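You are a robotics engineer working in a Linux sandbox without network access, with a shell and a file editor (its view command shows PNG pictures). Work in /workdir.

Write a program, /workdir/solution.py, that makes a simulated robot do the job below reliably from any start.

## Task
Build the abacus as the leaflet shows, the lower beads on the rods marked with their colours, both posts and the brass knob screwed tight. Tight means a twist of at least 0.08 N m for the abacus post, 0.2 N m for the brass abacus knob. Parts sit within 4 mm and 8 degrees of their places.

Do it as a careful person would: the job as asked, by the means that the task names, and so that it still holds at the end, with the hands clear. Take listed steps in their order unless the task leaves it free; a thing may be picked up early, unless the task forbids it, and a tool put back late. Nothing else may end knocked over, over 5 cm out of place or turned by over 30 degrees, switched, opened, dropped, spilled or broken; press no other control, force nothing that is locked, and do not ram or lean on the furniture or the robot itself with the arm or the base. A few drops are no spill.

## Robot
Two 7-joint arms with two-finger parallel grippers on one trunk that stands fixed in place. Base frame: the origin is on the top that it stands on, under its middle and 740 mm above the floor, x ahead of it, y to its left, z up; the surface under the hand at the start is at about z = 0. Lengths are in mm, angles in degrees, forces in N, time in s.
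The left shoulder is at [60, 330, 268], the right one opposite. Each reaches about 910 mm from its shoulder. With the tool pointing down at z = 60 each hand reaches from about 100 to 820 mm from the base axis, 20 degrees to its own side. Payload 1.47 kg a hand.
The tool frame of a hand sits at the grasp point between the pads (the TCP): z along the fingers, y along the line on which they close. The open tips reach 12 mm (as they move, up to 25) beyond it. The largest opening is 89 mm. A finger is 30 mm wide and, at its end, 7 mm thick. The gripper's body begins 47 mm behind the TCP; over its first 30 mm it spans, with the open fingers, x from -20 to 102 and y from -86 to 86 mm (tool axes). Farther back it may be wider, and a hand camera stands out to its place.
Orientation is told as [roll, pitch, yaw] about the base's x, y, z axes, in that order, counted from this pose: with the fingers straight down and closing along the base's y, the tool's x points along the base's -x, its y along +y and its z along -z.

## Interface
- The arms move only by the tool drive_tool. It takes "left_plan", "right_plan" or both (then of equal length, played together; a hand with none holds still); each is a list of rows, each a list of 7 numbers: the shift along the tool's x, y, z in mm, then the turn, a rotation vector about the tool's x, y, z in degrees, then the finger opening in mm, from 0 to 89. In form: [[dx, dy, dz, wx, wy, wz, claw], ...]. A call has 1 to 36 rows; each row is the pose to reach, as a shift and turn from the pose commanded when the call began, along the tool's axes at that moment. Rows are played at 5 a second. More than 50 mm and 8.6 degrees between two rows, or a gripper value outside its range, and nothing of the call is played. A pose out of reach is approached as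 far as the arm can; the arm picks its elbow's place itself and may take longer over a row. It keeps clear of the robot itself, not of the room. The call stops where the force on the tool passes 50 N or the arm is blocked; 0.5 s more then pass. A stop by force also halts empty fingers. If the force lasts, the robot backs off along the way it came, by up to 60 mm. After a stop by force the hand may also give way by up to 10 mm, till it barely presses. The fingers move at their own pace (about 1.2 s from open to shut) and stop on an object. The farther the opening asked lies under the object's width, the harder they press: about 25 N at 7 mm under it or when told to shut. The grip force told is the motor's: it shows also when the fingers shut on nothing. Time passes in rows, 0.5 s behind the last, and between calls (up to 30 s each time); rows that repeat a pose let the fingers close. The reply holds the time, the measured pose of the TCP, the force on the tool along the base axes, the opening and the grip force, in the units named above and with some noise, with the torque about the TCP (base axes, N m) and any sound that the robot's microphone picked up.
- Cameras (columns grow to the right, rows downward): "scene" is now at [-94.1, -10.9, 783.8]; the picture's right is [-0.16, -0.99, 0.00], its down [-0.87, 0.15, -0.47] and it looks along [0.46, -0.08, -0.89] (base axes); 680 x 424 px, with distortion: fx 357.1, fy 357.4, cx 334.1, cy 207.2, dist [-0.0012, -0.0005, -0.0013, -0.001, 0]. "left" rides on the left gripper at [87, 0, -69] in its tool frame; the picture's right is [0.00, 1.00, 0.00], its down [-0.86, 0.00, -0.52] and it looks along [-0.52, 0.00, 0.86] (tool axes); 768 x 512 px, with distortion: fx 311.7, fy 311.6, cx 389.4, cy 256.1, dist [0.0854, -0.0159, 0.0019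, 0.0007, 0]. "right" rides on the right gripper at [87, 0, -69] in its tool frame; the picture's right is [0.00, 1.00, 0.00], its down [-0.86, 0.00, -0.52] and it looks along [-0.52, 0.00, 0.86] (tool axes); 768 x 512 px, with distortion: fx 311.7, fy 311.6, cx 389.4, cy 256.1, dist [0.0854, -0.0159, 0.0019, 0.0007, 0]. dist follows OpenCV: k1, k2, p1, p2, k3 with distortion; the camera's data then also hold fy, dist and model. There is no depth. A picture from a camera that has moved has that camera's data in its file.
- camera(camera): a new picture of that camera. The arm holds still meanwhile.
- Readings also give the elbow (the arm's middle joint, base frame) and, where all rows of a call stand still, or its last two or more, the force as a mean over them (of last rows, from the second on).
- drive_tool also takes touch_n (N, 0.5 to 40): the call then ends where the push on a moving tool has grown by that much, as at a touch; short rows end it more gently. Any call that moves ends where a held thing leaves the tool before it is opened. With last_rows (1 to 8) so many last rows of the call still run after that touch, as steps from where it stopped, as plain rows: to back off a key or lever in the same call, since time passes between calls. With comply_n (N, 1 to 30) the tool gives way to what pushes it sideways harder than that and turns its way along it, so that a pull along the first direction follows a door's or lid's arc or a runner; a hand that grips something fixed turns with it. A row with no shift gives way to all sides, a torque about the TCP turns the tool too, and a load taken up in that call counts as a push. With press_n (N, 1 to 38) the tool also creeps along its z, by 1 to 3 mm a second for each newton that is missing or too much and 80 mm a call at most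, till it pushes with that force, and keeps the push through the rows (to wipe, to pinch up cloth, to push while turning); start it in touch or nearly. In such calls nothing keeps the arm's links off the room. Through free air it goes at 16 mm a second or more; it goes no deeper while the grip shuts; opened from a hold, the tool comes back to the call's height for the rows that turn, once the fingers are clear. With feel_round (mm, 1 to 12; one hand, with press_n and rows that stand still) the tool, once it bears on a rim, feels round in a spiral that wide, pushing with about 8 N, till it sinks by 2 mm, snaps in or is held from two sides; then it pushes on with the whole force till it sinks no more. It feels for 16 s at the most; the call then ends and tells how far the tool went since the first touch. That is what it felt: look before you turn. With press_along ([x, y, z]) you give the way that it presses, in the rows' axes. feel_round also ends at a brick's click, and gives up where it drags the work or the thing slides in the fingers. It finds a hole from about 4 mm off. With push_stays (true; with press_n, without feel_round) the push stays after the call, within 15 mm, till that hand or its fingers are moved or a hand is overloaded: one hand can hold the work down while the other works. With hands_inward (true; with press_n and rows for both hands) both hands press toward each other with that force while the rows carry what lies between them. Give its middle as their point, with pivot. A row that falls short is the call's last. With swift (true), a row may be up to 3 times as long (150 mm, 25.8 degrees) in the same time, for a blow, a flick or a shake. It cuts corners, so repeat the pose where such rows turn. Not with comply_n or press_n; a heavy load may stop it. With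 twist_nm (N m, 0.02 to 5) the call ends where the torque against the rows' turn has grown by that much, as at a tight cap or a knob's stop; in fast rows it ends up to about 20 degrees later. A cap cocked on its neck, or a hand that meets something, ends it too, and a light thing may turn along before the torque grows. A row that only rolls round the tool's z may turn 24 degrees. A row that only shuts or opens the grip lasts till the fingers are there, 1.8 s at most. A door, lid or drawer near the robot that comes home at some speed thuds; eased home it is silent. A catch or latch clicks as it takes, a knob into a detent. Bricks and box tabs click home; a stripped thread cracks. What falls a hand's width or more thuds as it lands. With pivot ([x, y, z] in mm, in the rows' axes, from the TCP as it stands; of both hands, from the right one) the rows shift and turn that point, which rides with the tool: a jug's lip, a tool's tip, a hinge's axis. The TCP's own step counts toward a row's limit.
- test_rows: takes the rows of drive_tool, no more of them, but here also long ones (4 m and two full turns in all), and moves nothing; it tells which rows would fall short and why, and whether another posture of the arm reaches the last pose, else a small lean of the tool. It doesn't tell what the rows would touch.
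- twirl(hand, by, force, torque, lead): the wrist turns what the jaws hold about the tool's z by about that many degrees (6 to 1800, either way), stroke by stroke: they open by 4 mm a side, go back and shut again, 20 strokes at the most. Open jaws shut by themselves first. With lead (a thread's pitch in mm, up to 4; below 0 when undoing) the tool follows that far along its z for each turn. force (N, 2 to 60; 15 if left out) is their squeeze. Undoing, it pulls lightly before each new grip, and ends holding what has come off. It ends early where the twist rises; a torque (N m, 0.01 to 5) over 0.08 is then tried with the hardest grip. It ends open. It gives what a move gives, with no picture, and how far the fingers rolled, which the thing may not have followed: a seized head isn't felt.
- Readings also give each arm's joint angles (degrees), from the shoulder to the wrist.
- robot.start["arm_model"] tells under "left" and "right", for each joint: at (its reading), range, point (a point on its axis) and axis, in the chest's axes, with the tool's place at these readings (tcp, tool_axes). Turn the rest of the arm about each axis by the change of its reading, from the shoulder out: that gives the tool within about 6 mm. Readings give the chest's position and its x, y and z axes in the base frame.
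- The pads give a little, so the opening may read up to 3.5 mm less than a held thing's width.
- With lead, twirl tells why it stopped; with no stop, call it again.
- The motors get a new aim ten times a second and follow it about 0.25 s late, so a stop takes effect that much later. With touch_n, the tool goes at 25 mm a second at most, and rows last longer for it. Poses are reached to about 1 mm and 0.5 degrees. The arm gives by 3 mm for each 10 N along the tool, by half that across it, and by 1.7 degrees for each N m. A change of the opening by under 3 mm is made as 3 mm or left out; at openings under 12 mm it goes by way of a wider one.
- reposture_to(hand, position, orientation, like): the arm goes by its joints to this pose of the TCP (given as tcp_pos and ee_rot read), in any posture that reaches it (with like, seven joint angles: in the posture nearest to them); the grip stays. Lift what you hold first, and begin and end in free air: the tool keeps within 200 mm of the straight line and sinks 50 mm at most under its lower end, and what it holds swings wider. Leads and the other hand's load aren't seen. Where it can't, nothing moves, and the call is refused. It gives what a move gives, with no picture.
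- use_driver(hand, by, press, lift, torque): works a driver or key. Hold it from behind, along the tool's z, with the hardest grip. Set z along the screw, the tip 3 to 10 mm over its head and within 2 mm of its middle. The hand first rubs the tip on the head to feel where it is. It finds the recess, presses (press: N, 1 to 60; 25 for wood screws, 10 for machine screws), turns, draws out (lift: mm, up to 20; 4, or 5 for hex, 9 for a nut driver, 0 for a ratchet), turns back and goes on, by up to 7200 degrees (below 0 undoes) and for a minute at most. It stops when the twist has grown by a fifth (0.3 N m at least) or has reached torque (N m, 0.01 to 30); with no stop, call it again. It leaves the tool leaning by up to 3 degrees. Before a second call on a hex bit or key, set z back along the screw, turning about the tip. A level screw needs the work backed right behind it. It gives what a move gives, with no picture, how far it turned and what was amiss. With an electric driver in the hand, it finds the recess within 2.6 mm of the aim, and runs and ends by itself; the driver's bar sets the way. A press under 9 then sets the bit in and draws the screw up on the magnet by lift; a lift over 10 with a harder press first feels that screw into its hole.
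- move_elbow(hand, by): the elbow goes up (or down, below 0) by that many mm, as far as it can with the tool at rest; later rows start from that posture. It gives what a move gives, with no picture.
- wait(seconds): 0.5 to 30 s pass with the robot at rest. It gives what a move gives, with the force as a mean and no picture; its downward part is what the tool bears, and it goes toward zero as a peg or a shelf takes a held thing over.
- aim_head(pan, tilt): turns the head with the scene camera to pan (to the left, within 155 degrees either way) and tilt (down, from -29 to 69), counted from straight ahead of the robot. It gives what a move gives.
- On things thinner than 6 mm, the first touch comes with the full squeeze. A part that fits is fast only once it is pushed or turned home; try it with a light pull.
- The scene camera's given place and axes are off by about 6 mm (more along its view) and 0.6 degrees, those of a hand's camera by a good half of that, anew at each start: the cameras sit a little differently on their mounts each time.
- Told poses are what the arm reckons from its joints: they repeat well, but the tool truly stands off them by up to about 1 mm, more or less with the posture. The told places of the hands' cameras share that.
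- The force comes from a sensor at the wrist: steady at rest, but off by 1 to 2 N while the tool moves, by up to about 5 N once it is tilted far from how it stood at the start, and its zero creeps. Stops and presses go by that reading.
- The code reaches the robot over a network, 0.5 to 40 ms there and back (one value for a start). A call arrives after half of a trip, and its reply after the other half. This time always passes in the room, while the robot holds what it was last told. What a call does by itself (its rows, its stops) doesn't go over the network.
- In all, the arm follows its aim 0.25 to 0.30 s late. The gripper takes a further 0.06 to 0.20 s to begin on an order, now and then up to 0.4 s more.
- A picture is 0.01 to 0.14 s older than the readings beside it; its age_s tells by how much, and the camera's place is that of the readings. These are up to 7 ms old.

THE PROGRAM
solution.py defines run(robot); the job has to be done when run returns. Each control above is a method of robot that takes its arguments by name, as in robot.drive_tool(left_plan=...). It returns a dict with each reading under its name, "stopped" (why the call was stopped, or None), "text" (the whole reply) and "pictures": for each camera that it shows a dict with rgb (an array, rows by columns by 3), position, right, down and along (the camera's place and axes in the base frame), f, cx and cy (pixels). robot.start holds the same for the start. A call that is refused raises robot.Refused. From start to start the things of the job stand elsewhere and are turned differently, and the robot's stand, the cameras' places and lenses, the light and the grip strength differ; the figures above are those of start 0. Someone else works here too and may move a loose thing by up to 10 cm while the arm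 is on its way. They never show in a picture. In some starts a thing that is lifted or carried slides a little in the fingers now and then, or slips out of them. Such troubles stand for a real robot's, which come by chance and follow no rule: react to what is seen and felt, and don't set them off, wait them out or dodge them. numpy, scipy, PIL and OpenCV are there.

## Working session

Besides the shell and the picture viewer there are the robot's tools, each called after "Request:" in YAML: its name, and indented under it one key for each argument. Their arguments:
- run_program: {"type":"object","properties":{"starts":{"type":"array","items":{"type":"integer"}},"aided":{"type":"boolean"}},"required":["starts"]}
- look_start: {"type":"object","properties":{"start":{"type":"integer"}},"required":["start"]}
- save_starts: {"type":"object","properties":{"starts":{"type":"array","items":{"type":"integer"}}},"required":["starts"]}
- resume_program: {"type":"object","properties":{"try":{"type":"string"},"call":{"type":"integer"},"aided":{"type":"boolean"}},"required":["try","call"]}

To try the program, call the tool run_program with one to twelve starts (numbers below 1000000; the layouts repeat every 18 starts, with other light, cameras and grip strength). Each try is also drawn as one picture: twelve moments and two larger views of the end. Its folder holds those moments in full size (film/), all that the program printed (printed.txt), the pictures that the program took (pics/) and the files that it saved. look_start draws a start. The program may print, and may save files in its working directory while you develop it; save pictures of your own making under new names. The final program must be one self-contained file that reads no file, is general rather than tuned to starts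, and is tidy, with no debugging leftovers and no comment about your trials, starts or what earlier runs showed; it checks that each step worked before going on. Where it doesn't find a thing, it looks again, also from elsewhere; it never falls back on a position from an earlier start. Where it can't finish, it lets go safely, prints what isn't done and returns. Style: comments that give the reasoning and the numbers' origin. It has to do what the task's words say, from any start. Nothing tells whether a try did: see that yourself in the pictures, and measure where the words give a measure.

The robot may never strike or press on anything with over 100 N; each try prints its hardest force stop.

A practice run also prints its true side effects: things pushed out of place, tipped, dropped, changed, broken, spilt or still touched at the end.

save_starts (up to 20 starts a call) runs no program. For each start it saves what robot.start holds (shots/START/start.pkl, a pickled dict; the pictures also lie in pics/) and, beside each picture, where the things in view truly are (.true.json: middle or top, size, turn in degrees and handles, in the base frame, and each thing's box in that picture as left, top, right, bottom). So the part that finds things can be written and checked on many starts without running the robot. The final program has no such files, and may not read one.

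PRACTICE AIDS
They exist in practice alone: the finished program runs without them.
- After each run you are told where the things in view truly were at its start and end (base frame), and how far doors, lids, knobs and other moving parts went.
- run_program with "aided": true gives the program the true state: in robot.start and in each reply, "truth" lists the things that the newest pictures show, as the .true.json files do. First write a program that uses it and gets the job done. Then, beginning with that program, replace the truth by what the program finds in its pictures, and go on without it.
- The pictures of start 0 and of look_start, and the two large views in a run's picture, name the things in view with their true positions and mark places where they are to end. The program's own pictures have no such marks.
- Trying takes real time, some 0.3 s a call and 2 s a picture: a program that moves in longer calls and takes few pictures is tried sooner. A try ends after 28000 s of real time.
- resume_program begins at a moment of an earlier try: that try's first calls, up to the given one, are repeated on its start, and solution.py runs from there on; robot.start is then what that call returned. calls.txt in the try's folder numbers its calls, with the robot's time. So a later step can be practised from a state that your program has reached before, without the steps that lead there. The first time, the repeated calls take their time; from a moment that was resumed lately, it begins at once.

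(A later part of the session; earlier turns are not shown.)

```bash
cd /workdir; cat src/c_arm.py src/d_hand.py
```

```text
# -------------------------------------------------------------------------------------- arms

# Balls (x ahead, y inward, z up from the shoulder, radius) round the links of the upright arm,
# by the joint that they follow.  The link lengths are those of arm_model, the girths from pictures.
LINK_BALLS = {
    1: [(0, 0, 0, 62), (0, 62, 0, 62), (0, 68, 70, 55), (0, 60, 135, 58), (0, 0, 140, 58), (0, 0, 210, 52)],
    2: [(52, 40, 293, 62), (52, -40, 293, 62)],
    3: [(-25, 0, 380, 58), (-25, 0, 450, 52), (-25, 0, 520, 52), (-25, 0, 580, 52)],
    5: [(-25, 25, 635, 50), (-25, -25, 635, 50), (-101, 0, 625, 48), (-101, 0, 670, 44)],
}
UPPER_ARM = 8           # so many of these balls belong to the upper arm

# Balls in the tool's axes round the gripper's body, the box on its back, its camera and its flange.
HAND_BALLS = np.array(
    [(x, y, -61, 15) for x in (-13, 13) for y in (-38, -13, 13, 38)]
    + [(0, y, z, r) for y in (-22, 22) for z, r in ((-80, 33), (-108, 36), (-135, 39))]
    + [(-42, y, z, 17) for y in (-8, 8) for z in (-93, -112)]
    + [(92, 0, -68, 21), (92, 0, -92, 22), (60, 0, -115, 18), (0, 0, -175, 52)], float)

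# The head's mast: foot, neck, plate, and the pole that leans back from the plate.
MAST = [drum(96, 0, 55), drum(70, 55, 100), block(184, 56, 98, 112, x=-18),
        (Pose([-66, 0, 462], rot(y=-8.1)), np.array([22., 22., 362.]), 0.)]
COLUMN = [drum(128, 0, 16), drum(108, 0, 268), block(50, 50, 10, 70, x=-70)]
TRUNK_MARGIN = 3
SHUNNED = [drum(108, 48, 268)]      # the robot itself keeps its hands 28 from this much of a column

PARK = np.array([0., -10, 0, 35, 0, 40, 0])         # upright, out of the other arm's way
LOOKOUT = np.array([0., -25, 0, 85, 0, 120, 0])     # the hand points down from 550 above the table


def tip_reach(gap):
    """How far the finger tips stand beyond the TCP: 25 when nearly shut, 12 when wide open."""
    return 25 - 13 * (max(gap - 20, 0) / 69) ** 2


def hand_balls(gap):
    """Balls round the hand at this opening: thin tips, pads, the flaring linkage, then the body."""
    tip, y, knuckle = tip_reach(gap), gap / 2, 40 + .37 * gap
    finger = [(x, y + 3.6, tip - z, 3.7) for x in np.linspace(-11.5, 11.5, 5) for z in (3.7, 9)]
    finger += [(x, y + 6.5, tip - z, 7) for x in (-9, 0, 9) for z in (17, 26, 35, 44)]
    finger += [(0, *at, 15) for at in np.linspace((y + 14, tip - 50), (knuckle, -50), 3)]
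    return np.vstack([finger, np.array(finger) * [1, -1, 1, 1], HAND_BALLS])


class Chain:
    """The kinematics of one arm, for many postures at once."""

    def __init__(self, model, chest):
        self.limits = np.array(model['range'], float)
        self.points = np.array(model['point']) + chest
        self.axes = np.array(model['axis']) / norm(model['axis'])[:, None]
        self.tool = Pose(np.array(model['tcp']) + chest, orthonormal(model['tool_axes']).T)
        # Restate the model for the posture with all joints at zero.
        Rs, ts = self.links(-np.array(model['at'], float))
        self.points = np.einsum('jab,jb->ja', Rs[0], self.points) + ts[0]
        self.axes = np.einsum('jab,jb->ja', Rs[0], self.axes)
        self.tool = Pose(ts[0, 6], Rs[0, 6]) @ self.tool
        self.shoulder = self.points[1]
        inward = np.array([1, -np.sign(self.shoulder[1]), 1])
        self.joint_of = np.array([j for j, balls in LINK_BALLS.items() for _ in balls])
        balls = np.vstack(list(LINK_BALLS.values())).astype(float)
        self.centres, self.radii = self.shoulder + balls[:, :3] * inward, balls[:, 3]

    def links(self, q):
        q = np.atleast_2d(q)
        R, t, Rs, ts = np.tile(np.eye(3), (len(q), 1, 1)), np.zeros((len(q), 3)), [], []
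        for j in range(7):
            hinge = R @ self.points[j] + t
            R = R @ Rotation.from_rotvec(np.radians(q[:, j, None]) * self.axes[j]).as_matrix()
            t = hinge - R @ self.points[j]
            Rs.append(R)
            ts.append(t)
        return np.stack(Rs, 1), np.stack(ts, 1)

    def tool_at(self, q):
        Rs, ts = self.links(q)
        return Rs[:, 6] @ self.tool.p + ts[:, 6], Rs[:, 6] @ self.tool.R

    def balls(self, q, on_tool):
        """Centres (postures x balls x 3) and radii of the links' balls, then of those on the tool."""
        Rs, ts = self.links(q)
        arm = np.einsum('nkab,kb->nka', Rs[:, self.joint_of], self.centres) + ts[:, self.joint_of]
        hand = np.einsum('nab,kb->nka', Rs[:, 6], self.tool(on_tool[:, :3])) + ts[:, 6, None]
        return np.hstack([arm, hand]), np.r_[self.radii, on_tool[:, 3]]

    def solve(self, poses, seed=None, swivel=0.):
        """Joint angles for the poses, and which of them are reached within the joints' ranges.

        From a seed all joints move as little as they can, as the robot's own do on a straight line.
        Without one the third is held, so that the elbow stands above the line to the hand or swivelled.
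        """
        p, R = np.array([x.p for x in poses]), np.array([x.R for x in poses])
        if seed is None:
            wrist = p - 247 * R[:, :, 2] - self.shoulder
            q = np.tile([0., 10, swivel, 110, 0, 60, 0], (len(p), 1))
            q[:, 0] = np.degrees(np.arctan2(wrist[:, 1], wrist[:, 0])) * self.axes[0, 2] - swivel
            left = self.tool_at(q)[1].transpose(0, 2, 1) @ R
            q[:, 6] = np.degrees(np.arctan2(left[:, 1, 0], left[:, 0, 0])) * self.axes[6, 2]
        else:
            q = np.array(np.broadcast_to(seed, (len(p), 7)))
        for _ in range(25):     # damped least squares; 300 mm weigh as much as a radian
            Rs, ts = self.links(q)
            tcp = Rs[:, 6] @ self.tool.p + ts[:, 6]
            turn = Rotation.from_matrix(R @ (Rs[:, 6] @ self.tool.R).transpose(0, 2, 1)).as_rotvec()
            error = np.hstack([(p - tcp) / 300, turn])
            if np.abs(error).max() < 1e-4:
                break
            axes = np.einsum('njab,jb->nja', Rs, self.axes)
            levers = tcp[:, None] - np.einsum('njab,jb->nja', Rs, self.points) - ts
            J = np.concatenate([np.cross(axes, levers) / 300, axes], 2)
            J[:, 2] *= seed is not None
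            step = (J @ np.linalg.solve(J.transpose(0, 2, 1) @ J + 2e-3 * np.eye(6), error[..., None]))[..., 0]
            q += np.degrees(step / np.maximum(1, np.abs(step).max(1, keepdims=True) / .5))
        if seed is None:
            q[:, ::2] = (q[:, ::2] + 180) % 360 - 180
        # Near the last joint's stops the arm starts to swing its elbow aside, and a nearly
        # straight elbow leaves no room for corrections.
        spare = np.minimum(q - self.limits[:, 0], self.limits[:, 1] - q)
        return q, (np.abs(error).max(1) < 2e-3) & (spare > [5, 5, 5, 3, 5, 5, 18]).all(1) & (q[:, 3] > 30)


# ------------------------------------------------------------------------------------ moving

class Setback(Exception):
    """A step did not go as planned; the job looks again and repeats it."""


class Refusal(Setback):
    """The robot did not take a call, and nothing has moved."""


# A way in along the tool's z.  goal: the tool's pose at its end.  q: the posture there.
# length: how far back the way is clear.
Approach = namedtuple('Approach', 'cost hand goal q length')


def backed(pose, length):
    return pose @ Pose(-length * UP)


class Hand:
    """One arm with its gripper and its camera."""

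    def __init__(self, rig, side, chain):
        self.rig, self.side, self.chain = rig, side, chain
        self.mount, self.error = MOUNT, 6.      # the camera's place on the tool and its uncertainty
        self.order, self.claw = self.pose, 89.  # the pose and the opening asked for
        self.held = None                        # a Part whose pose is in the tool's axes
        self.origin = None                      # where that part was taken from
        self.exit = None                        # where the way that it came in by begins

    def reading(self, name):
        return np.array(self.rig.readings[f'{self.side}_{name}'])

    @property
    def pose(self):
        turn = Rotation.from_euler('xyz', self.reading('ee_rot'), degrees=True)
        return Pose(self.reading('tcp_pos'), turn.as_matrix() @ DOWN)

    @property
    def q(self):
        return self.reading('joint angles')

    @property
    def other(self):
        return next(hand for hand in self.rig.hands if hand is not self)

    def roll(self, q):
        """The last joint's angle, counted about the tool's z."""
        return q[6] * self.chain.axes[6, 2]

    def holds(self):
        """The pads give, so the opening reads up to 3.5 less than the part's width."""
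        if self.held is None:
            return False
        thinnest = SHAPES['post'] if self.held.kind == 'fallen' else self.held.shape        # it may be held by its neck
        return thinnest.width - 4.5 < self.reading('finger_gap') < self.held.shape.width + 2.5

    def underside(self):
        """The held part's height over the table."""
        return self.pose(self.held.upright.p)[2]

    def load(self):
        return self.held.pose.carry(balls_round(self.held.shape.prisms)) if self.held else np.zeros((0, 4))

    def past_load(self, view):
        return view.behind([(self.held.kind, self.pose @ self.held.pose)])

    def balls(self):
        """Balls round the links and the hand as they stand; the fingers' come before the body's."""
        centres, radii = self.chain.balls(self.q, np.zeros((0, 4)))
        return np.vstack([np.c_[centres[0], radii], self.pose.carry(hand_balls(self.reading('finger_gap')))])

    def clearance(self, q, on_tool, room, alone=False):
        """For each posture, the least distance to the room and the robot; below 0 also under the table.

        alone: the other arm is taken as parked.
        """
        centres, radii = self.chain.balls(q, on_tool)
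        (others,), girths = self.other.chain.balls(PARK if alone else self.other.q, HAND_BALLS)
        body = self.rig.bench.trunk(TRUNK_MARGIN)
        for shoulder in self.rig.bench.shoulders:
            body.add(flat(*shoulder[:2]), SHUNNED, 28)
        body.add(Pose(), [drum(2 * r, z - r, z + r, x, y) for (x, y, z), r in zip(others, girths) if r > 30], 25)
        upper, outer = slice(UPPER_ARM), slice(UPPER_ARM + 2, None)
        own = norm(centres[:, outer, None] - centres[:, None, upper]) - radii[upper] - 5
        robot = (np.minimum(own.min(2), body.distance(centres[:, outer])) - radii[outer]).min(1)
        gaps = np.minimum((room.distance(centres) - radii).min(1), robot)
        floor = (centres[..., 2] - radii * np.where(radii > 10, 1.2, 1))[:, :len(radii) - len(self.load())].min(1)
        return np.where(floor < 0, np.minimum(floor, gaps), gaps)

    def approaches(self, goals, costs, on_tool, room, least=60, longest=240, swivels=(0,)):
        """The ways in to those of the goals that can be reached; roomy, long and near ones cost less."""
        q, alive = (np.concatenate(x) for x in zip(*(self.chain.solve(goals, swivel=x) for x in swivels)))
        goals = list(goals) * len(swivels)
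        costs = (np.add.outer(np.abs(swivels) / 6, costs).ravel() + .08 * np.abs(q - self.q).max(1)
                 + 20 * ramp(np.abs(q[:, 5]), 20, 5))       # a straight wrist has to spin for small moves
        back, cramped, lengths = q.copy(), np.zeros(len(q)), np.zeros(len(q))
        for length in range(0, longest + 1, 30):
            k = np.flatnonzero(alive)
            if not len(k):
                break
            before = back[k]
            back[k], reached = self.chain.solve([backed(goals[i], length) for i in k], before)
            gaps = self.clearance(back[k], on_tool, room, alone=True)
            alive[k] = reached & (gaps > 0) & (np.abs(back[k] - before).max(1) < 25)
            cramped[k] = np.maximum(cramped[k], alive[k] * 1.5 * (12 - gaps))
            alive[np.argsort(np.where(alive, costs + cramped, np.inf))[80:]] = False
            lengths[alive] = length
        costs += cramped + .06 * (longest - lengths)
        return [Approach(costs[i], self, goals[i], q[i], lengths[i]) for i in np.flatnonzero(lengths >= least)]

    def rows(self, poses, step):
        rows, last = [], np.zeros(6)
        for pose in poses:
            move = self.order.step_to(pose)
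            count = int(max(norm((move - last)[:3]) / step, norm((move - last)[3:]) / 8)) + 1
            rows += list(np.linspace(last, move, count + 1)[1:])
            last = move
        return rows

    def plan(self, rows):
        return {f'{self.side}_plan': [[*map(float, row), float(self.claw)] for row in rows]}

    def settle(self, order):
        """Notes the pose commanded, from which the next rows count.

        The joints move in steps, so the tool stands up to half a millimetre off it; counting from
        the measured pose would double that.  A fifth of the miss is taken over, so that no error lasts.
        """
        self.order = order.nudged(order.step_to(self.pose) / 5) if order.near(self.pose, 2.5, 1.2) else self.pose

    def drive(self, rows, **guards):
        """Plays the rows; returns why they stopped early, if they did."""
        before, end = (self.order.nudged(row) for row in [np.zeros(6), *rows][-2:])
        stopped = self.rig.call('drive_tool', **self.plan(rows), **guards)
        if stopped and 'touch_n' in guards:     # the order stays on the rows' line
            way = (end.p - before.p) / max(norm(end.p - before.p), 1e-6)
            end = end.moved(way * np.dot(self.pose.p - end.p, way))
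        elif stopped:
            end = self.pose
        self.settle(end)
        return stopped

    def line(self, *poses):
        if stopped := self.drive(self.rows(poses, 45)):
            raise Setback(stopped)

    def feel(self, *poses, step, touch=5):
        """A slow move that ends at a touch; the force reads up to 2 N off while the tool moves."""
        return self.drive(self.rows(poses, step), touch_n=touch)

    @staticmethod
    def rolling(by, step):
        return np.linspace(np.zeros(6), [0, 0, 0, 0, 0, by], int(abs(by) / step) + 2)[1:]

    def roll_to(self, angle):
        if stopped := self.drive(self.rolling(angle - self.roll(self.q), 20)):
            raise Setback(stopped)

    def twirl(self, **arguments):
        stopped = self.rig.call('twirl', hand=self.side, **arguments)
        self.settle(self.pose)
        return stopped or ''

    def wrench(self, by, twist):
        """Grips, rolls slowly and lets go; returns whether the twist was reached."""
        claw = self.claw
        self.set_claw(0)
        stopped = self.drive(self.rolling(by, 2), twist_nm=twist)
        self.set_claw(claw)
        return 'torque grew' in (stopped or '')

    def set_claw(self, claw):
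        self.claw = claw
        self.drive([np.zeros(6)])

    def leave(self):
        """Backs out along the tool's z, gently at first."""
        if self.exit is not None:
            length = -self.pose.inv()(self.exit.p)[2]
            if length > 5:
                self.line(*[backed(self.order, x) for x in (8, 26, length) if x <= length])
            self.exit = None

    def go(self, pose, seed, but=None):
        """To a pose, in the posture like the seed: straight where that is short and clear."""
        if self.pose.near(pose, 1.5, 1):
            return
        q = self.chain.solve([pose], seed)[0][0]
        if np.abs(q - self.q).max() < 60:
            start, step = self.pose, self.pose.step_to(pose)
            path, reached = self.chain.solve([start.nudged(step * k) for k in np.linspace(0, 1, 13)[1:]], self.q)
            if reached.all() and self.clearance(path, self.bulk(), self.rig.bench.obstacles(but)).min() > -2:
                self.line(pose)
                if not self.pose.near(pose, 8, 5):      # the robot keeps clear of itself without a word
                    raise Setback(f'the {self.side} arm stays short of its aim')
                return
        self.travel(q, pose)

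    def first_clear(self, poses, seed, but=None):
        """The first of the poses that the arm reaches from the seed's posture with room to spare."""
        q, reached = self.chain.solve(poses, seed)
        usable = reached & (self.clearance(q, self.bulk(), self.rig.bench.obstacles(but)) > 8)
        return poses[usable.argmax()] if usable.any() else None

    def bulk(self):
        return np.vstack([hand_balls(float(self.reading('finger_gap'))), self.load()])

    def route(self, goal, barred):
        """The shortest chain of postures to the goal whose legs, straight in the joints, are clear."""
        room = self.rig.bench.obstacles(wide=15).add(Pose(), [block(4000, 4000, 0, 25)], 10)
        bulk = self.bulk()
        if self.clearance(goal, bulk[:len(bulk) - len(self.load())], self.rig.bench.obstacles(), True)[0] < -8:
            raise Setback(f'no room there for the {self.side} arm')
        stops = [self.q, goal, (self.q + goal) / 2]
        for end in (self.q, goal):
            (p,), (R,) = self.chain.tool_at(end)
            raised, reached = self.chain.solve([Pose(p + rise * UP, R) for rise in (130, 260)], end)
            stops += [*raised[reached], np.r_[end[0], LOOKOUT[1:6], end[6]], np.r_[0, LOOKOUT[1:6], end[6]],
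                      np.r_[end[0], 0, 0, 80, 0, 100, end[6]]]
        # An end that lies within a margin may only be left or entered, not passed along.
        tight = np.minimum(self.clearance(np.array(stops), bulk, room), 0) * (np.arange(len(stops)) < 2)

        @functools.cache
        def clear(a, b):
            share = np.linspace(0, 1, int(np.abs(stops[b] - stops[a])[:6].max() / 2.5) + 14)
            need = np.interp(share, [0, .1, .4, .6, .9, 1], [tight[a], tight[a], 0, 0, tight[b], tight[b]]) - 2
            path = stops[a] + np.outer(share, stops[b] - stops[a])
            # reposture_to refuses a way that sinks by 50 or strays by 200 from the straight line.
            tcp = self.chain.tool_at(path)[0]
            stray = norm(tcp[:, None] - np.linspace(tcp[0], tcp[-1], 30)).min(1).max()
            return (stray < 190 and tcp[:, 2].min() > min(tcp[0, 2], tcp[-1, 2]) - 45
                    and not any(np.abs(np.r_[stops[a], stops[b]] - leg).max() < 5 for leg in barred)
                    and (self.clearance(path, bulk, room) > need).all())

        routes = [(0, *vias, 1) for n in range(4) for vias in itertools.permutations(range(2, len(stops)), n)]
        routes.sort(key=lambda route: sum(np.abs(stops[a] - stops[b]).max() + 30 for a, b in zip(route, route[1:])))
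        for route in routes:
            if all(clear(*leg) for leg in zip(route, route[1:])):
                return [stops[k] for k in route[1:]]
        raise Setback(f'no clear way for the {self.side} arm')

    def travel(self, goal, pose=None):
        """To a posture; the pose, if given, makes up for the error of the arm's model."""
        self.leave()
        barred = []
        while pose is not None or np.abs(goal - self.q).max() > 12:
            try:
                for q in self.route(goal, barred):
                    aim = pose if pose and q is goal else Pose(*(x[0] for x in self.chain.tool_at(q)))
                    turn = Rotation.from_matrix(aim.R @ DOWN).as_euler('xyz', degrees=True)
                    stopped = self.rig.call('reposture_to', hand=self.side, position=aim.p.tolist(),
                                            orientation=turn.tolist(), like=q.tolist())
                    self.settle(self.pose if stopped else aim)
                    if stopped:
                        raise Setback(stopped)
                return
            except Refusal:
                barred.append(np.r_[self.q, q])
                if len(barred) > 6:
                    raise


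class Rig:
    """The robot with its newest readings, and what it knows of the bench."""

    def __init__(self, robot):
        self.robot, self.readings = robot, robot.start
        chest = np.array(robot.start['chest position'])
        self.hands = [Hand(self, side, Chain(robot.start['arm_model'][side], chest)) for side in ('left', 'right')]
        self.bench = Bench([hand.chain.shoulder for hand in self.hands])

    def call(self, control, **arguments):
        """Runs a control; returns why it stopped early, if it did."""
        try:
            self.readings = getattr(self.robot, control)(**arguments)
        except self.robot.Refused as refusal:
            raise Refusal(str(refusal)) from refusal
        return self.readings['stopped']

    def picture(self, hand=None):
        """A view from a hand's camera, else from the head's."""
        self.call('wait', seconds=.5)       # a picture is older than the readings, so all must be at rest
        name = hand.side if hand else 'scene'
        picture = self.robot.camera(camera=name)['pictures'][name]
        if hand is None:
            return View(picture, self.bench.table, np.vstack([x.balls() for x in self.hands]))
        robot = np.vstack([hand.other.balls(), hand.balls()[:-len(HAND_BALLS)]]) + [0, 0, 0, 1.5]
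        return View(picture, self.bench.table, robot, hand.pose @ hand.mount, hand.error)
```

```bash
cd /workdir; sed -n 1,330p src/e_job.py
```

```text
# --------------------------------------------------------------------------------------- job

class Unfinished(Exception):
    """Something that the job needs is not to be found or not to be done."""


# Heights of a part's underside over the table while it goes on.  meet: it may first touch.
# home: below this it is on.  bottom: the tool goes no further.  Beads and the beam are let go
# where the palm is still 10 above the brass rod; they slide the rest of the way.
# play: how far off the part still finds its way on.
Fitting = namedtuple('Fitting', 'meet home bottom play')
FITTINGS = dict.fromkeys(COLOURS, Fitting(206, 176, 144, 2.))
FITTINGS['beam'] = Fitting(206, 165, 144, .5)                   # shoulders at 194 and 179 can catch it
FITTINGS['rail'] = Fitting(206, RAIL_SEAT + 7, RAIL_SEAT - 5, .5)   # it may have slid by a few mm in the fingers
FITTINGS['post'] = Fitting(STRIP_TOP, STRIP_TOP - 3.3, POST_SEAT, 1.)       # a thread starts about 5.5 below the rim
FITTINGS['knob'] = Fitting(206, 203.3, KNOB_SEAT, 1.)

# turn: degrees from a thread's start to its seat.  twists: what the last strokes try for, in N m.
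# They lie above the task's figures by more than the sensor's noise of 0.02, and fall where the pads slip.
Thread = namedtuple('Thread', 'turn twists')
THREADS = {'post': Thread(1450, (.14, .14, .13, .12, .11)), 'knob': Thread(2150, (.29, .29, .27, .25, .23))}
# So far below the grip on a post's neck, the tips reach 6 down its shaft and the palm clears the rods.
SHAFT_DEPTH = 33.5

# Shifts to try in a part's axes, in units of its play.  Its place is less certain along the pads (x).
SEARCH = np.array(sorted(((1.6 * x + .8 * abs(y), 1.4 * y) for x in range(-3, 4) for y in (-1, 0, 1)),
                         key=lambda shift: np.hypot(shift[0], 1.8 * shift[1]))[:15])

SWIVELS = (0, -30, 30, -60, 60)
ABOVE_RODS = 228
FINGER_ROOM = 7         # between an open finger and the part that it goes down beside
CLOSE_LOOK = 60         # the last look at a part is from this far before the grip

# Grips as the tool's yaw, its tilt and its shift along the pads.  From a ready one the part can be
# mounted.  An awkward one, for a part close to something tall, only serves to bring it to a better place.
ALL_ROUND, EITHER_WAY = range(0, 360, 15), (0, 180)
LEANS = [(0, 0), (-15, 0), (-26, 0), (-32, -6), (-32, -11), (20, 0), (35, 0), (50, 0), (50, 5), (65, 0)]
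READY = dict.fromkeys(SHAPES, [(yaw, 0, 0) for yaw in ALL_ROUND])
AWKWARD = dict.fromkeys(SHAPES, [(yaw, *lean) for yaw in ALL_ROUND for lean in LEANS])
READY.update(dict.fromkeys(BARS, [(yaw, 0, 0) for yaw in EITHER_WAY]))
AWKWARD.update(dict.fromkeys(BARS, list(itertools.product(EITHER_WAY, (0, -26, 35, 50), (0, -40, 40, -75, 75)))))
AWKWARD['post'] = READY['post']
READY['fallen'] = [(0, 50, 0)]      # once the post is upright, the tool leans by the other 40 degrees
AWKWARD['fallen'] = list(itertools.product(EITHER_WAY, (0, -15, -26, 20, 35, 50), (0, -25, 25, -50, 50, -65, 65)))
READY['askew'] = READY['upturned'] = []
AWKWARD['askew'] = [(yaw, *lean) for yaw in EITHER_WAY for lean in LEANS]
AWKWARD['upturned'] = [(yaw, tilt, 0) for yaw in ALL_ROUND for tilt in (50, 65)]


def grip_pose(kind, yaw=0, tilt=0, shift=0):
    """The tool in a part's axes.  A tilted finger dips with one corner, so it takes the part there."""
    a = np.radians(tilt)
    depth = 8 / (np.cos(a) + abs(np.sin(a)))
    contact = [-np.sign(tilt) * (15 - depth), 0, 24.5 - depth]
    R = DOWN @ rot(y=tilt)
    return flat(0, 0, yaw) @ Pose([shift, 0, SHAPES[kind].hold - 16.5] - R @ contact, R)


def ready_held(kind):
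    """A part as it sits in a ready grip."""
    return Part(kind, grip_pose(kind, *READY[kind][0]).inv())


def tipping(part, grip):
    """How a part that lay askew is set down: with the tool leaning so that it drops flat when let go.

    Returns the tilt that is left to it, and the table below it in the tool's axes.  A knob that
    lay upside down only gets as far as its side, and is taken again.
    """
    def tilt(tool):
        angle = (tool @ grip.inv() @ part.pose).tilt
        return max(angle if part.kind == 'knob' else min(angle, 180 - angle), 25)       # a bead's ends are alike
    tool = min((Pose(R=DOWN @ rot(y=lean)) for lean in (20, -26, 35, 50, 58)), key=tilt)
    x, y, z = (tool @ grip.inv() @ part.pose)(10 * UP)
    tips = tool([(-15, 0, 25), (15, 0, 25)])[:, 2].min()
    return tilt(tool), tool.inv() @ flat(x, y, z=min(z - 19, tips - 2))     # no rim is 19 from its middle


def cheapest(ways):
    return min(ways, key=lambda way: way.cost, default=None)


class Job:
    def __init__(self, robot):
        self.rig = Rig(robot)
        self.bench, self.hands = self.rig.bench, self.rig.hands
        self.todo = None        # (kind, seat in the base's axes) of what is still to be mounted
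        self.refused = []       # grips on the present part that came to nothing

    # ---- looking

    def observe(self, view, around=None, target=None):
        kinds = {kind for kind, _ in self.todo}
        # From one view a standing post can pass for a lying one, so those in the stand are used up first.
        standing = any(part.kind == 'post' and part.evidence > 1 for part in self.bench.loose)
        if 'post' in kinds & self.bench.lost and not standing:
            kinds.add('fallen')
        self.bench.loose = [part for part in self.bench.loose if part.kind in kinds]
        return self.bench.observe(view, sorted(kinds), around, target)

    def head_views(self, pans=(20, -20)):
        for hand in self.hands:
            hand.travel(LOOKOUT)
        for pan in pans:
            self.rig.call('aim_head', pan=pan, tilt=62)
            yield self.rig.picture()

    def hand_views(self):
        """From high up, all round each arm; then from further out and from between the arms."""
        for posture in (LOOKOUT, [0, 15, 0, 65, 0, 100, 0], [50, 0, 0, 90, 0, 90, 0]):
            for hand in self.hands:
                hand.other.travel(PARK)
                inward = -np.sign(hand.chain.shoulder[1]) * hand.chain.axes[0, 2]
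                for roll in (-120, 0, 120):
                    with contextlib.suppress(Setback):
                        hand.travel(np.r_[inward * posture[0], posture[1:6], roll])
                        yield self.rig.picture(hand)

    def search(self, found):
        """Looks from ever more places until a view satisfies found; returns whether one did."""
        return any(map(found, itertools.chain(self.head_views(), self.hand_views())))

    def look_for_base(self):
        if not self.search(self.bench.find_base):
            raise Unfinished('the base is not to be found')

    def look_for_part(self, kind, builders):
        """Grips that were given up on get another chance; so do parts, where no other is found."""
        self.refused = self.refused[-2:]
        for part in self.bench.loose:
            part.votes.clear()
        for _ in range(2):
            if self.search(lambda view: self.observe(view) and self.best_grip(builders)[0]):
                return
            self.bench.mirages = []
            self.bench.lost.add(kind)
        raise Unfinished(f'no {kind} part is to be found within reach')

    def calibrate(self, hand):
        """Finds the camera's true place on the tool; returns the views.

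        While the hand points at the base and rolls, the mount's error turns with it and the base
        does not.  A hand that does not reach over the base leans towards it.
        """
        way = self.bench.base.p - hand.chain.shoulder
        facing = rot(z=np.degrees(np.arctan2(way[1], way[0])))
        q, reached = hand.chain.solve([backed(Pose(self.bench.base.p, facing @ rot(y=-lean) @ rot(x=180)), distance)
                                       for lean, distance in ((0, 290), (15, 290), (30, 300), (45, 340), (50, 450))])
        if not reached.any():
            return []
        hand.other.travel(PARK)
        views = []
        for roll in (-135, -45, 45, 135):
            hand.travel(np.r_[q[reached][0, :6], roll])
            views.append(self.rig.picture(hand))
        if not any(map(self.bench.find_base, views)):
            raise Setback('the base is not under the hand')
        base, mount = self.bench.base, hand.mount
        for pieces, reach in ((PLATE_PIECES, 10), (PLATE_PIECES + ROD_PIECES, 5), (PLATE_PIECES + ROD_PIECES, 3)):
            base, support, step = fit(pieces, base, views, [5, 5, 0, 0, 0, 3], reach, [4, 4, 8, .5, .5, .3])
            mount = mount.nudged(step)
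            for view in views:
                view.pose, view.error = view.pose.nudged(step), .5
        alone = [fit(pieces, base, [view], ON_TABLE, 3) for view in views]
        if support < .5 or not all(base.near(pose, 1, 1) and share > .3 for pose, share, _ in alone):
            raise Setback('the views of the base disagree')
        self.bench.base, hand.mount, hand.error = base, mount, .5
        return views

    def survey(self):
        """Finds the room, the base and the parts, and lists the leaflet's steps."""
        views = list(self.head_views())
        if not self.bench.find_room(views):
            self.bench.find_room(list(self.head_views((40, 0, -40))))
        close = []
        for hand in self.hands:
            for _ in range(3):
                if not any(map(self.bench.find_base, views if not close else close[-1:])):
                    self.look_for_base()
                try:
                    close += self.calibrate(hand)
                    break
                except Setback:
                    views, close = list(self.head_views()), []
        if not close:
            raise Unfinished('no hand gets a good look at the base')
        self.todo = [('post', flat(x, 0, z=POST_SEAT)) for x in POST_HOLES]
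        for colour, x in zip(self.bench.label_colours(close), RODS):
            self.todo += [(colour, flat(x, 0, z=STRIP_TOP + k * BEAD_HEIGHT)) for k in range(4)]
        self.todo += [('beam', flat(0, 0, z=BEAM_SEAT))] + [('red', flat(x, 0, z=BEAM_SEAT + 12)) for x in RODS]
        self.todo += [('rail', flat(0, 0, z=RAIL_SEAT)), ('knob', flat(0, 0, z=KNOB_SEAT))]
        for view in views + close:
            self.observe(view)

    # ---- fetching

    def grips(self, hand, part, choices, swivels):
        """The ways to grip a part.  Its sight from the camera must be free for the last look."""
        goals, costs = [], []
        for yaw, tilt, shift in choices[part.attitude]:
            goal = part.level @ grip_pose(part.kind, yaw, tilt, shift)
            if not any(goal.near(x, 4, 5) for x in self.refused):
                goals.append(goal)
                costs.append(abs(tilt) / 2 + abs(shift) * 36 / part.shape.stencil[0]
                             + 30 * sum(goal.near(x, 30, 25) for x in self.refused)
                             + (tipping(part, goal)[0] if part.attitude != part.kind else 0))
        if not goals:
            return []
        room = self.bench.obstacles(but=part)
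        ways = hand.approaches(goals, costs, hand_balls(part.shape.width + 2 * FINGER_ROOM), room, swivels=swivels)
        screens = Solids(self.bench.trunk(8).items + self.bench.abacus(8).items + self.bench.furniture(0).items)
        seen = part.level((part.shape.hold - 12) * UP)
        return [way._replace(cost=way.cost + 25 * sum(screens.hide(backed(way.goal, back)(MOUNT.p), seen)
                                                      for back in (CLOSE_LOOK, way.length)))
                for way in sorted(ways, key=lambda way: way.cost)[:16]]

    def best_grip(self, builders):
        """The part and the way to grip it: ready in a hand that can mount it, else anyhow.

        builders: for each kind of part that would do, the hands that can mount it.
        """
        for choices, swivels in ((READY, [0]), (READY, SWIVELS), (AWKWARD, SWIVELS)):
            found = [(way.cost + 12 / (.3 + part.evidence), part, way)
                     for part in self.bench.loose if part.kind in builders
                     for hand in (builders[part.kind] if choices is READY else self.hands)
                     for way in self.grips(hand, part, choices, swivels)]
            if found:
                return min(found, key=lambda x: x[0])[1:]
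        return None, None

    def pick(self, kind, builders):
        """Goes to a part, looks from high and from close by, grips and lifts it; returns the hand."""
        shown = []
        for _ in range(14):
            part, way = self.best_grip(builders)
            if part is None:
                self.look_for_part(kind, builders)
                shown = []
                continue
            hand, high, low = way.hand, backed(way.goal, way.length), backed(way.goal, CLOSE_LOOK)
            if part in shown and hand.pose.near(low, 20, 20):
                if self.grasp(part, way):
                    return hand
                continue
            hand.other.travel(PARK)
            hand.set_claw(part.shape.width + 2 * FINGER_ROOM)
            on_its_way = part in shown and any(hand.pose.near(x, 70, 50) for x in (high, low))
            try:    # from high up a post shows only its end
                hand.go(low if on_its_way or part.kind == 'post' else high, way.q, part)
            except Setback as setback:
                print('Trying another grip:', setback)
                self.refused.append(way.goal)
                continue
            hand.exit = high
            shown = self.observe(self.rig.picture(hand), part.level.p, part)
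            if part not in shown:
                self.refused.append(way.goal)
                self.bench.mirages.append(part)
                self.bench.loose = [x for x in self.bench.loose if x is not part]
        raise Setback(f'no grip on a {kind} part')

    def sight(self, part, way):
        """Seen end-on, a post is placed well only across the line of sight: looks from two sides."""
        hand, low = way.hand, backed(way.goal, CLOSE_LOOK)
        views = [self.rig.picture(hand)]
        aside = hand.first_clear([low @ flat(0, 0, roll) for roll in (90, -90, 60, -60, 30, -30)], hand.q, part)
        if aside is not None:
            hand.line(aside)
            views.append(self.rig.picture(hand))
            hand.line(low)
        before, part.pose = part.pose, part.shape.fit(part.pose, views, [3, 3, 0, 0, 0, 0], 8)[0]
        return way._replace(goal=way.goal.moved(part.pose.p - before.p))

    def grasp(self, part, way):
        if part.kind == 'post':
            way = self.sight(part, way)
        hand = way.hand
        path = backed(way.goal, 45), way.goal
        self.refused.append(way.goal)       # should this fail, another grip is to be tried
        if 'fall short: row' in self.rig.robot.test_rows(**hand.plan(hand.rows(path, 45)))['text']:
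            return False
        hand.feel(*path, step=5)
        if not hand.pose.near(way.goal, 3, 3):
            raise Setback('the fingers met something on their way down')
        miss = hand.pose.inv()(way.goal.p) * [1, 0, 1]      # closing centres the part along y
        held = way.goal.inv() @ part.level
        if part.attitude != part.kind:
            held = tipping(part, way.goal)[1]
        elif part.kind != 'fallen':     # but for this one, a part's y may be taken to lie on the closing line
            held = held @ flat(0, 0, (held.inv() @ flat(0, 0, 90)).yaw - 90)
        hand.set_claw(0)
        hand.held = Part(part.kind, Pose(miss) @ held)
        hand.origin = part.pose
        self.bench.loose.remove(part)
        if not hand.holds():
            raise Setback(f'the fingers missed the {part.kind} part')
        self.refused.pop()
        hand.leave()
        return True

    def free_spots(self, hand, builders):
        """Near and roomy places on the table, in easy reach (310 to 570) of this hand and of a building one."""
        spots = np.stack(np.meshgrid(np.arange(100, 700, 40.), np.arange(-600, 600, 40.), [0.]), -1).reshape(-1, 3)
        spare = np.minimum(self.bench.obstacles().distance(spots + 10 * UP), self.bench.trunk(110).distance(spots))
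        reach = np.array([np.abs(norm((spots - x.chain.shoulder)[:, :2]) - 440) for x in (hand, *builders)])
        strain = np.maximum(np.maximum(reach[0], reach[1:].min(0)) - 130, 0) + np.maximum(75 - spare, 0)
        costs = norm(spots - hand.pose.p) / 4 + 3 * strain + 1e4 * ~self.bench.on_table(spots, 110)
        return spots[np.argsort(costs)[:8]]

    def put_down(self, hand, builders):
        """Sets the held part where a building hand has a ready grip on it; a post goes back into the stand."""
        part = hand.held
        for _ in range(4):
            room = self.bench.obstacles()
            spots = [hand.origin.p] if part.kind == 'post' else self.free_spots(hand, builders)
            rests = [Pose(spot + .5 * UP, rot(z=yaw)) for spot in spots for yaw in range(0, 360, 30)]
            regrips = [rest @ ready_held(part.kind).pose.inv() for rest in rests]
            fingers = hand_balls(part.shape.width + 2 * FINGER_ROOM)
            ready = [way.goal for x in builders for way in x.approaches(regrips, np.zeros(len(rests)), fingers, room)]
            costs = [k // 12 + 40 * (regrip not in ready) for k, regrip in enumerate(regrips)]
            bulk = np.vstack([hand_balls(part.shape.width + 10), hand.load()[:0 if part.kind == 'post' else None]])
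            way = cheapest(hand.approaches([rest @ part.pose.inv() for rest in rests], costs, bulk, room, 120))
            if way is None:
                break
            high = backed(way.goal, way.length)
            hand.go(high, way.q)
            hand.exit = high
            self.observe(hand.past_load(self.rig.picture(hand)), way.goal.p)
            if hand.clearance(way.q, bulk, self.bench.obstacles())[0] > 0:
```

```bash
cd /workdir; sed -n 331,660p src/e_job.py; cat tmp/x_tumble.py; cat tmp/ed.py
```

```text
                hand.line(backed(way.goal, 30))
                hand.feel(way.goal, step=3)
                rest = hand.pose @ part.pose
                if rest.p[2] > spots[0][2] + 8:
                    raise Setback(f'the {part.kind} part meets something where it is to be put down')
                self.bench.loose.append(Part(part.kind, flat(*rest.p[:2], rest.yaw, spots[0][2]), 3, 2))
                return self.let_go(hand)
        raise Setback(f'no room to put the {part.kind} part down')

    @staticmethod
    def let_go(hand):
        hand.set_claw(hand.held.shape.width + 9)
        hand.held = None
        hand.leave()

    # ---- mounting

    def placing(self, hand, kind, seat, held):
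        """The best way down to a seat, for a part that has this pose in the tool's axes."""
        # Fingers close across the row, clear of the neighbours.  Screwed parts stand higher, and
        # are seen best from before the row.  The camera should be on the side of the labels.
        bottom, screwed = FITTINGS[kind].bottom + 6, kind in THREADS
        yaws = np.add.outer([0, 180], [0] if kind in BARS else [-34, -17, 0, 17, 34]).ravel() + 90 * screwed
        goals = [self.bench.base @ flat(seat.p[0], 0, yaw, bottom) @ held.inv() for yaw in yaws]
        length = max(30 * int(np.ceil((ABOVE_RODS - bottom) / 30)), 30)
        ways = hand.approaches(goals, -6 * np.sin(np.radians(yaws)), hand_balls(SHAPES[kind].width + 9),
                               self.bench.obstacles(), min(length, 120), length)
        return cheapest(way for way in ways if not screwed or hand.roll(way.q) < 30)    # room for the first turn

    @staticmethod
    def find_in_hand(hand, view):
        """Sees how the part sits in the fingers.  Where the view is poor, the grip stands as it was planned."""
        part = hand.held
        post = part.kind == 'post'      # the fingers hide most of it
        lines, free = POST_LINES if post else part.shape.lines, [3, .3 if post else 1, 3, 0, 1, 0]
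        pose, support = part.shape.fit(hand.pose @ part.pose, [view], [.4, .3, .7, 0, .05, 0] if post else free, 14)
        if support < .4:
            pose = hand.pose @ part.pose
        # Between flat pads it can only have slid along them or swung about the closing line.
        slips = [Pose([x, 0, z]) for x, z in itertools.product(np.linspace(-7.5, 7.5, 7), repeat=2)]
        slips += [Pose(R=rot(y=angle)) for angle in (-8, -4, 4, 8)]

        # That moves it up or down in the picture, so the edges that run across count most.
        def rating(pose):
            return (fit(lines, pose, [view], np.zeros(6), 2)[1] + view.level_support(lines, pose)) / 2
        slipped = max((fit(lines, hand.pose @ slip @ part.pose, [view], free, 5)[0] for slip in slips), key=rating)
        if not slipped.near(pose, 1.5, 1.5) and rating(slipped) > max(.35, rating(pose) + .13):
            pose = slipped
        part.pose = hand.pose.inv() @ pose

    def measure(self, hand, confirmed):
        """Looks at the held part and at the base; returns whether the base kept its place.

        confirmed: other views have just found the base, so this one need not.
        """
        view, before = self.rig.picture(hand), self.bench.base
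        if not hand.holds():
            raise Setback(f'the {hand.held.kind} part has left the fingers')
        self.find_in_hand(hand, view)
        if not (self.bench.find_base(hand.past_load(view)) or confirmed):
            self.look_for_base()
            return False
        return before.near(self.bench.base, 10, 8)

    def aim(self, hand, kind, seat):
        """Brings the held part over its seat and measures; returns its yaw in the base's axes."""
        for attempt in range(4):
            way = self.placing(hand, kind, seat, hand.held.upright)
            if way is None:
                raise Setback(f'no way down to the seat of the {kind} part')
            yaw = (self.bench.base.inv() @ way.goal @ hand.held.upright).yaw
            stations = [backed(way.goal, way.length)]
            if kind == 'post':          # once more from lower down, where it still shows against the table
                stations.append(backed(way.goal, 105))
            elif kind in BARS:          # it hides the base from the camera unless held aside
                across = self.bench.base.R[:, 1] * (-1) ** attempt
                aside = [stations[0].moved(across * y) for y in (-130, 130, -100, 100, -70, 70)]
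                stations = [hand.first_clear(aside, way.q) or stations[0]]
            for station in stations:
                hand.go(station, way.q)
                hand.exit = stations[0]
                if not self.measure(hand, confirmed=attempt > 1):
                    break
            else:
                return yaw
        raise Setback('the base keeps moving')

    @staticmethod
    def ease_down(hand, unloaded):
        """Frees a bar that has caught on a shoulder of a rod or a post; returns whether it is on.

        It has 1 of play above the shoulder and .5 below.  It steps the way that it is pushed, or else feels round.
        """
        fitting = FITTINGS[hand.held.kind]
        for angle in range(0, 1400, 140):
            push = (hand.reading('force') - unloaded) * [1, 1, 0]
            hand.line(hand.order.moved(2.5 * UP))
            hand.line(hand.order.moved(.8 * (push / norm(push) if norm(push) > .3 else rot(z=angle)[0])))
            hand.feel(hand.order.moved((fitting.bottom - hand.underside()) * UP), step=2.5)
            if hand.underside() < fitting.home:
                return True
        return False

    def feel_height(self, hand, seat, yaw):
        """Pictures tell a post's height in the fingers only to 3 mm, so it is felt, on the strip beside the hole."""
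        hand.line(self.bench.base @ flat(1.1 * seat.p[0], 0, yaw, STRIP_TOP + 12) @ hand.held.upright.inv())
        if not (hand.feel(hand.order.moved(-22 * UP), step=2.5) and hand.holds()):
            raise Setback('the post does not meet the base')
        hand.held.pose = hand.held.pose.moved((STRIP_TOP - hand.underside()) * UP @ hand.pose.R)
        hand.line(hand.order.moved(10 * UP))

    def insert(self, hand, kind, seat, yaw):
        """Lowers the part until it is on.  What meets a rim is tried a little aside."""
        meet, home, bottom, play = FITTINGS[kind]
        if kind == 'post':
            self.feel_height(hand, seat, yaw)
        held = hand.held.upright
        if kind in BARS:        # it comes from aside, level over the rods
            hand.line(self.bench.base @ flat(seat.p[0], 0, yaw, ABOVE_RODS + 4) @ held.inv())
        for shift in play * SEARCH[:5 if kind in COLOURS else None]:
            aim = self.bench.base @ flat(seat.p[0], 0, yaw) @ flat(*shift)
            hand.line(aim.moved((meet + 10) * UP) @ held.inv())
            unloaded = hand.reading('force')
            for height in (meet + 4, bottom):       # the wrist's slight tilt, as measured, is made up for
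                if hand.feel(Pose(aim(height * UP) - hand.pose.R @ held.p, hand.order.R),
                             step=4 if kind in COLOURS + ('beam',) else 2.5, touch=10 if kind in COLOURS else 5):
                    break
            if not hand.holds():
                raise Setback(f'the {kind} part has left the fingers')
            if hand.underside() < home:
                return
            if kind in BARS and hand.underside() < meet - 6 and self.ease_down(hand, unloaded):
                return
            hand.line(hand.order.moved(2.5 * UP))
            if kind in THREADS and hand.reading('force')[2] < unloaded[2] - 2:      # its thread has taken hold
                return hand.line(hand.order.moved(-2.5 * UP))
            hand.line(hand.order.moved((meet + 10 - hand.underside()) * UP))
        raise Setback(f'the {kind} part does not go on')

    def straddle(self, hand, kind, seat, roll):
        """Rolls the open fingers round a started part and centres them on its axis."""
        hand.roll_to(roll)
        axis = flat(*self.bench.base(seat.p)[:2], hand.pose.yaw + 180, seat.p[2] + 2)
        hand.line(axis @ grip_pose(kind))

    def clinch(self, hand, kind, seat):
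        """The last strokes; returns whether one of them met the full twist.

        The pads would slip on a post's neck, so the tips take its shaft: from across the row,
        with the camera turned away from the rods as far as the wrist allows.
        """
        depth, roll = 0, 0
        if kind == 'post':
            outward = self.bench.base.yaw + 180 * (seat.p[0] < 0)
            depth, roll = SHAFT_DEPTH, (hand.roll(hand.q) + hand.pose.yaw - outward + 180) % 360 - 180
            roll, hand.claw = np.clip(roll, -145, 145), 25
        self.straddle(hand, kind, seat, roll)
        above, tight = hand.order, False
        if not (depth and hand.feel(backed(above, -depth), step=3)):
            for twist in THREADS[kind].twists:
                hand.roll_to(roll - 15)
                tight = hand.wrench(30, twist)
                if tight:
                    break
        hand.line(Pose(above.p, hand.order.R))
        return tight

    def tighten(self, hand, kind, seat):
        """Runs the thread (pitch 1) down with a light grip.  A stop that comes too early is not forced."""
        turned, turn = 120, THREADS[kind].turn
        for _ in range(turn // 220 + 6):
            self.straddle(hand, kind, seat, -110)       # nearer to the wrist's stops the elbow would swing aside
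            stuck = hand.twirl(by=220, torque=.06, lead=1)
            turned += self.rig.readings['fingers rolled']
            if turned > turn * (.7 if stuck else 1.15) and self.clinch(hand, kind, seat):
                return hand.leave()
        raise Setback(f'the {kind} does not get tight')

    def unscrew(self, hand, kind, seat):
        """Takes a started part off its seat again, and holds it."""
        with contextlib.suppress(Setback):
            hand.line(backed(hand.pose, max(seat.p[2] + SHAPES[kind].hold - hand.pose.p[2], 0)))
            for _ in range(THREADS[kind].turn // 220 + 6):
                self.straddle(hand, kind, seat, 110)
                if 'come off' in hand.twirl(by=-220, force=60, lead=-1):
                    hand.claw, hand.held = 0, ready_held(kind)
                    return
        raise Unfinished(f'the {kind} neither gets tight nor comes off')

    def screw(self, hand, kind, seat):
        """Starts the thread about the part's own axis, as it sits in the fingers, and turns it tight."""
        sideways = hand.held.kind == 'fallen'       # the hand then has room for a short turn only
        axis = Pose(self.bench.base(seat.p))
        try:
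            hand.line(*[axis @ flat(0, 0, -angle, -angle / 240) @ axis.inv() @ hand.order
                        for angle in range(15, 31 if sideways else 121, 15)])
        except Setback as setback:      # the strokes that follow show whether the thread has taken
            print('The first turn was cut short:', setback)
        hand.set_claw(hand.held.shape.width + 8)
        hand.held = None
        if sideways:
            hand.leave()
            way = self.placing(hand, kind, seat, ready_held(kind).pose)
            hand.go(backed(way.goal, way.length), way.q)
            hand.exit = hand.order
            hand.line(backed(way.goal, 45))
            hand.feel(way.goal, step=5)
        try:
            self.tighten(hand, kind, seat)
        except Setback:
            self.unscrew(hand, kind, seat)
            raise

    def is_seated(self, hand, kind, seat):
        """Whether the part's outline is seen on its seat, better than a bead's height above or below."""
        before = self.bench.base
        for shift in ((0, 0, 0), (-40, 40, -30), (-40, -40, -30), (50, -50, 0)):
            station = hand.first_clear([hand.pose @ Pose(shift)], hand.q)
            if station:
                hand.go(station, hand.q)
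            view = self.rig.picture(hand)
            self.bench.find_base(view.behind([(kind, before @ seat)]))
            # The base may have been nudged; or the part hides so much of it that it is misjudged.
            after, self.bench.base = self.bench.base, before
            for base in (before, after):
                there, *beside = (fit(SHAPES[kind].lines, base @ seat.moved(rise * UP), [view],
                                      [.7, .7, 1, 0, 0, .3], 3)[1] for rise in (0, BEAD_HEIGHT, -BEAD_HEIGHT))
                if there > max(.45, max(beside) + .08):
                    self.bench.base = base
                    return True
        return False

    def fetch(self, kind, seat, afresh):
        """Gets a part ready into a hand that can mount it, if need be by way of the table."""
        able = [hand for hand in self.hands if hand.error < 1 and self.placing(hand, kind, seat, ready_held(kind).pose)]
        if not able:
            raise Unfinished(f'no hand reaches the seat of the {kind} part')
        builders = {kind: able}
        if kind == 'post':
            builders['fallen'] = [x for x in able if self.placing(x, kind, seat, ready_held('fallen').upright)] or able
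        hand = next((hand for hand in self.hands if hand.held), None)
        if hand and afresh:
            self.put_down(hand, builders[hand.held.kind])
        for _ in range(3):
            if not (hand and hand.held):
                hand = self.pick(kind, builders)
            held = hand.held
            slid = 25 if kind == 'post' else 12     # so far off a ready grip it can still be mounted
            if hand in builders[held.kind] and held.pose.near(ready_held(held.kind).pose, slid, 12):
                return hand
            self.put_down(hand, builders[held.kind])
        raise Setback(f'no ready grip on the {kind} part')

    def mount(self, kind, seat, afresh):
        hand = self.fetch(kind, seat, afresh)
        self.insert(hand, kind, seat, self.aim(hand, kind, seat))
        if kind in THREADS:
            return self.screw(hand, kind, seat)
        self.let_go(hand)
        if not self.is_seated(hand, kind, seat):
            raise Setback(f'the {kind} part is not on its seat')

    def recover(self):
        """After a setback: backs out, opens empty fingers and looks at what lies below."""
        for hand in self.hands:
            busy = hand.held or hand.exit
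            if hand.held and not hand.holds():
                self.bench.lost.add(self.todo[0][0])
                hand.set_claw(hand.held.shape.width + 9)
                hand.held = None
            hand.leave()
            if busy and not hand.held:
                self.observe(self.rig.picture(hand))

    def build(self):
        self.survey()
        while self.todo:
            for attempt in range(9):
                try:
                    self.recover()
                    self.mount(*self.todo[0], afresh=attempt % 3 == 2)
                    break
                except Setback as setback:
                    print('Trying again:', setback)
                    if attempt:
                        self.bench.lost.add(self.todo[0][0])
            else:
                raise Unfinished(f'the {self.todo[0][0]} part defies every attempt')
            self.bench.built.append(self.todo.pop(0))
            self.refused, self.bench.mirages = [], []

    def withdraw(self):
        with contextlib.suppress(Setback):
            for hand in self.hands:
                if hand.holds():
                    self.put_down(hand, [hand])
        for hand in self.hands:
            with contextlib.suppress(Setback):
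                hand.travel(PARK)


def run(robot):
    job = Job(robot)
    try:
        job.build()
        print('The abacus is built.')
    except (Unfinished, Setback) as reason:
        left = 'everything' if job.todo is None else ', '.join(kind for kind, _ in job.todo)
        print(f'Stopped: {reason}. Not mounted: {left}.')
    job.withdraw()

# dev only: parts are let go on purpose, so that they come to lie askew
_survey=Job.survey; _plan={}; _S={}
def _survey2(self):
    _survey(self); t=self.todo; _S['rng']=rng=np.random.default_rng(int(abs(self.bench.base.p[0]*100)))
    _S['all']={k for k,_ in t}; mode=int(rng.integers(3)); c=t[2][0]
    if mode==0: self.todo=[t[0]]+t[2:5]; _plan.update({'post':['high'],'fallen':['lean'],c:['lean','plate','tilt','lean']})
    elif mode==1: self.todo=t[2:6]+[t[-1]]; _plan.update({c:['tilt','lean','plate','lean'],'knob':['tilt','tilt','tilt']})
    else: self.todo=[t[-1]]; _plan.update({'knob':['tilt','tilt','lean','tilt','tilt']})
    if mode==0: self.todo=[t[0],t[14]]+t[2:3]; _plan.update({'beam':['lean','high'],c:[]})
    print('MODE',mode)
Job.survey=_survey2
def _observe2(self,view,around=None,target=None):
    kinds=_S.get('all') or {k for k,_ in self.todo}; kinds=set(kinds)-{'post'} if 'post' not in [k for k,_ in self.todo] else set(kinds)
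    if 'post' in kinds&self.bench.lost: kinds={*kinds,'fallen'}-{'post'}
    self.bench.loose=[p for p in self.bench.loose if p.kind in kinds or p.kind=='post']
    if 'fallen' in kinds: _S['hide']=True
    return self.bench.observe(view,sorted(kinds),around,target)
Job.observe=_observe2
_bg=Job.best_grip
Job.best_grip=lambda s,b:_bg(s,{k:v for k,v in b.items() if not(k=='post' and _S.get('hide'))})
_aim=Job.aim
def _aim2(self,hand,kind,seat):
    part=hand.held; b=self.bench; rng=_S['rng']
    if not _plan.get(part.kind): return _aim(self,hand,kind,seat)
    how=_plan[part.kind].pop(0); self.rig.picture(hand); goals=[]
    if how=='lean':
        for o in b.loose:
            if o.kind in COLOURS and o.kind!=kind and o.evidence>1 and o.pose.tilt<5:
                goals+=[flat(*o.pose.p[:2],yaw,23)@flat(65 if part.shape.long else rng.uniform(17,24),0)@part.pose.inv() for yaw in range(0,360,30)]
    elif how=='plate': goals=[b.base@flat(x,y,yaw,40)@part.pose.inv() for x in(-95,-20,95) for y in(-42,42) for yaw in range(0,360,30)]
    else:
        lean=rng.uniform(40,62) if how=='tilt' else 0
        goals=[Pose(s+(rng.uniform(90,170)+(150 if part.kind=='post' else 0))*UP,rot(z=yaw)@DOWN@rot(y=lean)) for s in self.free_spots(hand,[hand]) for yaw in range(0,360,30)]
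    way=cheapest(hand.approaches(goals,rng.uniform(0,10,len(goals)),hand_balls(part.shape.width+10),b.obstacles(),120,150))
    if way:
        hand.go(backed(way.goal,way.length),way.q); hand.exit=hand.order; hand.line(backed(way.goal,15)); hand.feel(way.goal,step=5)
    hand.set_claw(part.shape.width+14); hand.leave(); hand.set_claw(0); raise Setback(f'DEV DROP {how} {bool(way)}')
Job.aim=_aim2
def _screw2(self,hand,kind,seat,_s=Job.screw):
    if kind=='knob': print('knob went on'); hand.set_claw(40); hand.held=None; hand.leave(); return
    return _s(self,hand,kind,seat)
Job.screw=_screw2
_seat=Job.is_seated
Job.is_seated=lambda s,h,k,seat: k=='beam' or _seat(s,h,k,seat)
_gr=Job.grasp
def _gr2(self,part,way):
    if part.kind in self.bench.lost or part.kind=='fallen': _bi.print(round(_RIG[0].readings['clock']),'grasp',part.attitude,round(part.pose.tilt),part.level.p.round().astype(int),'pic',_N[0])
    return _gr(self,part,way)
Job.grasp=_gr2
_call3=Rig.call
def _call4(self,control,**kw):
    if self.readings['clock']>950 and not _S.get('end'): _S['end']=1; raise Unfinished('dev time')
    return _call3(self,control,**kw)
Rig.call=_call4
def sub(p, pairs):
    s=open(p).read()
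    for a,b in pairs:
        assert s.count(a)==1,(p,a,s.count(a))
        s=s.replace(a,b)
    open(p,'w').write(s)
def between(p,a,b,new):
    s=open(p).read(); i=s.index(a); j=s.index(b,i) if b else len(s)
    open(p,'w').write(s[:i]+new+s[j:])
```

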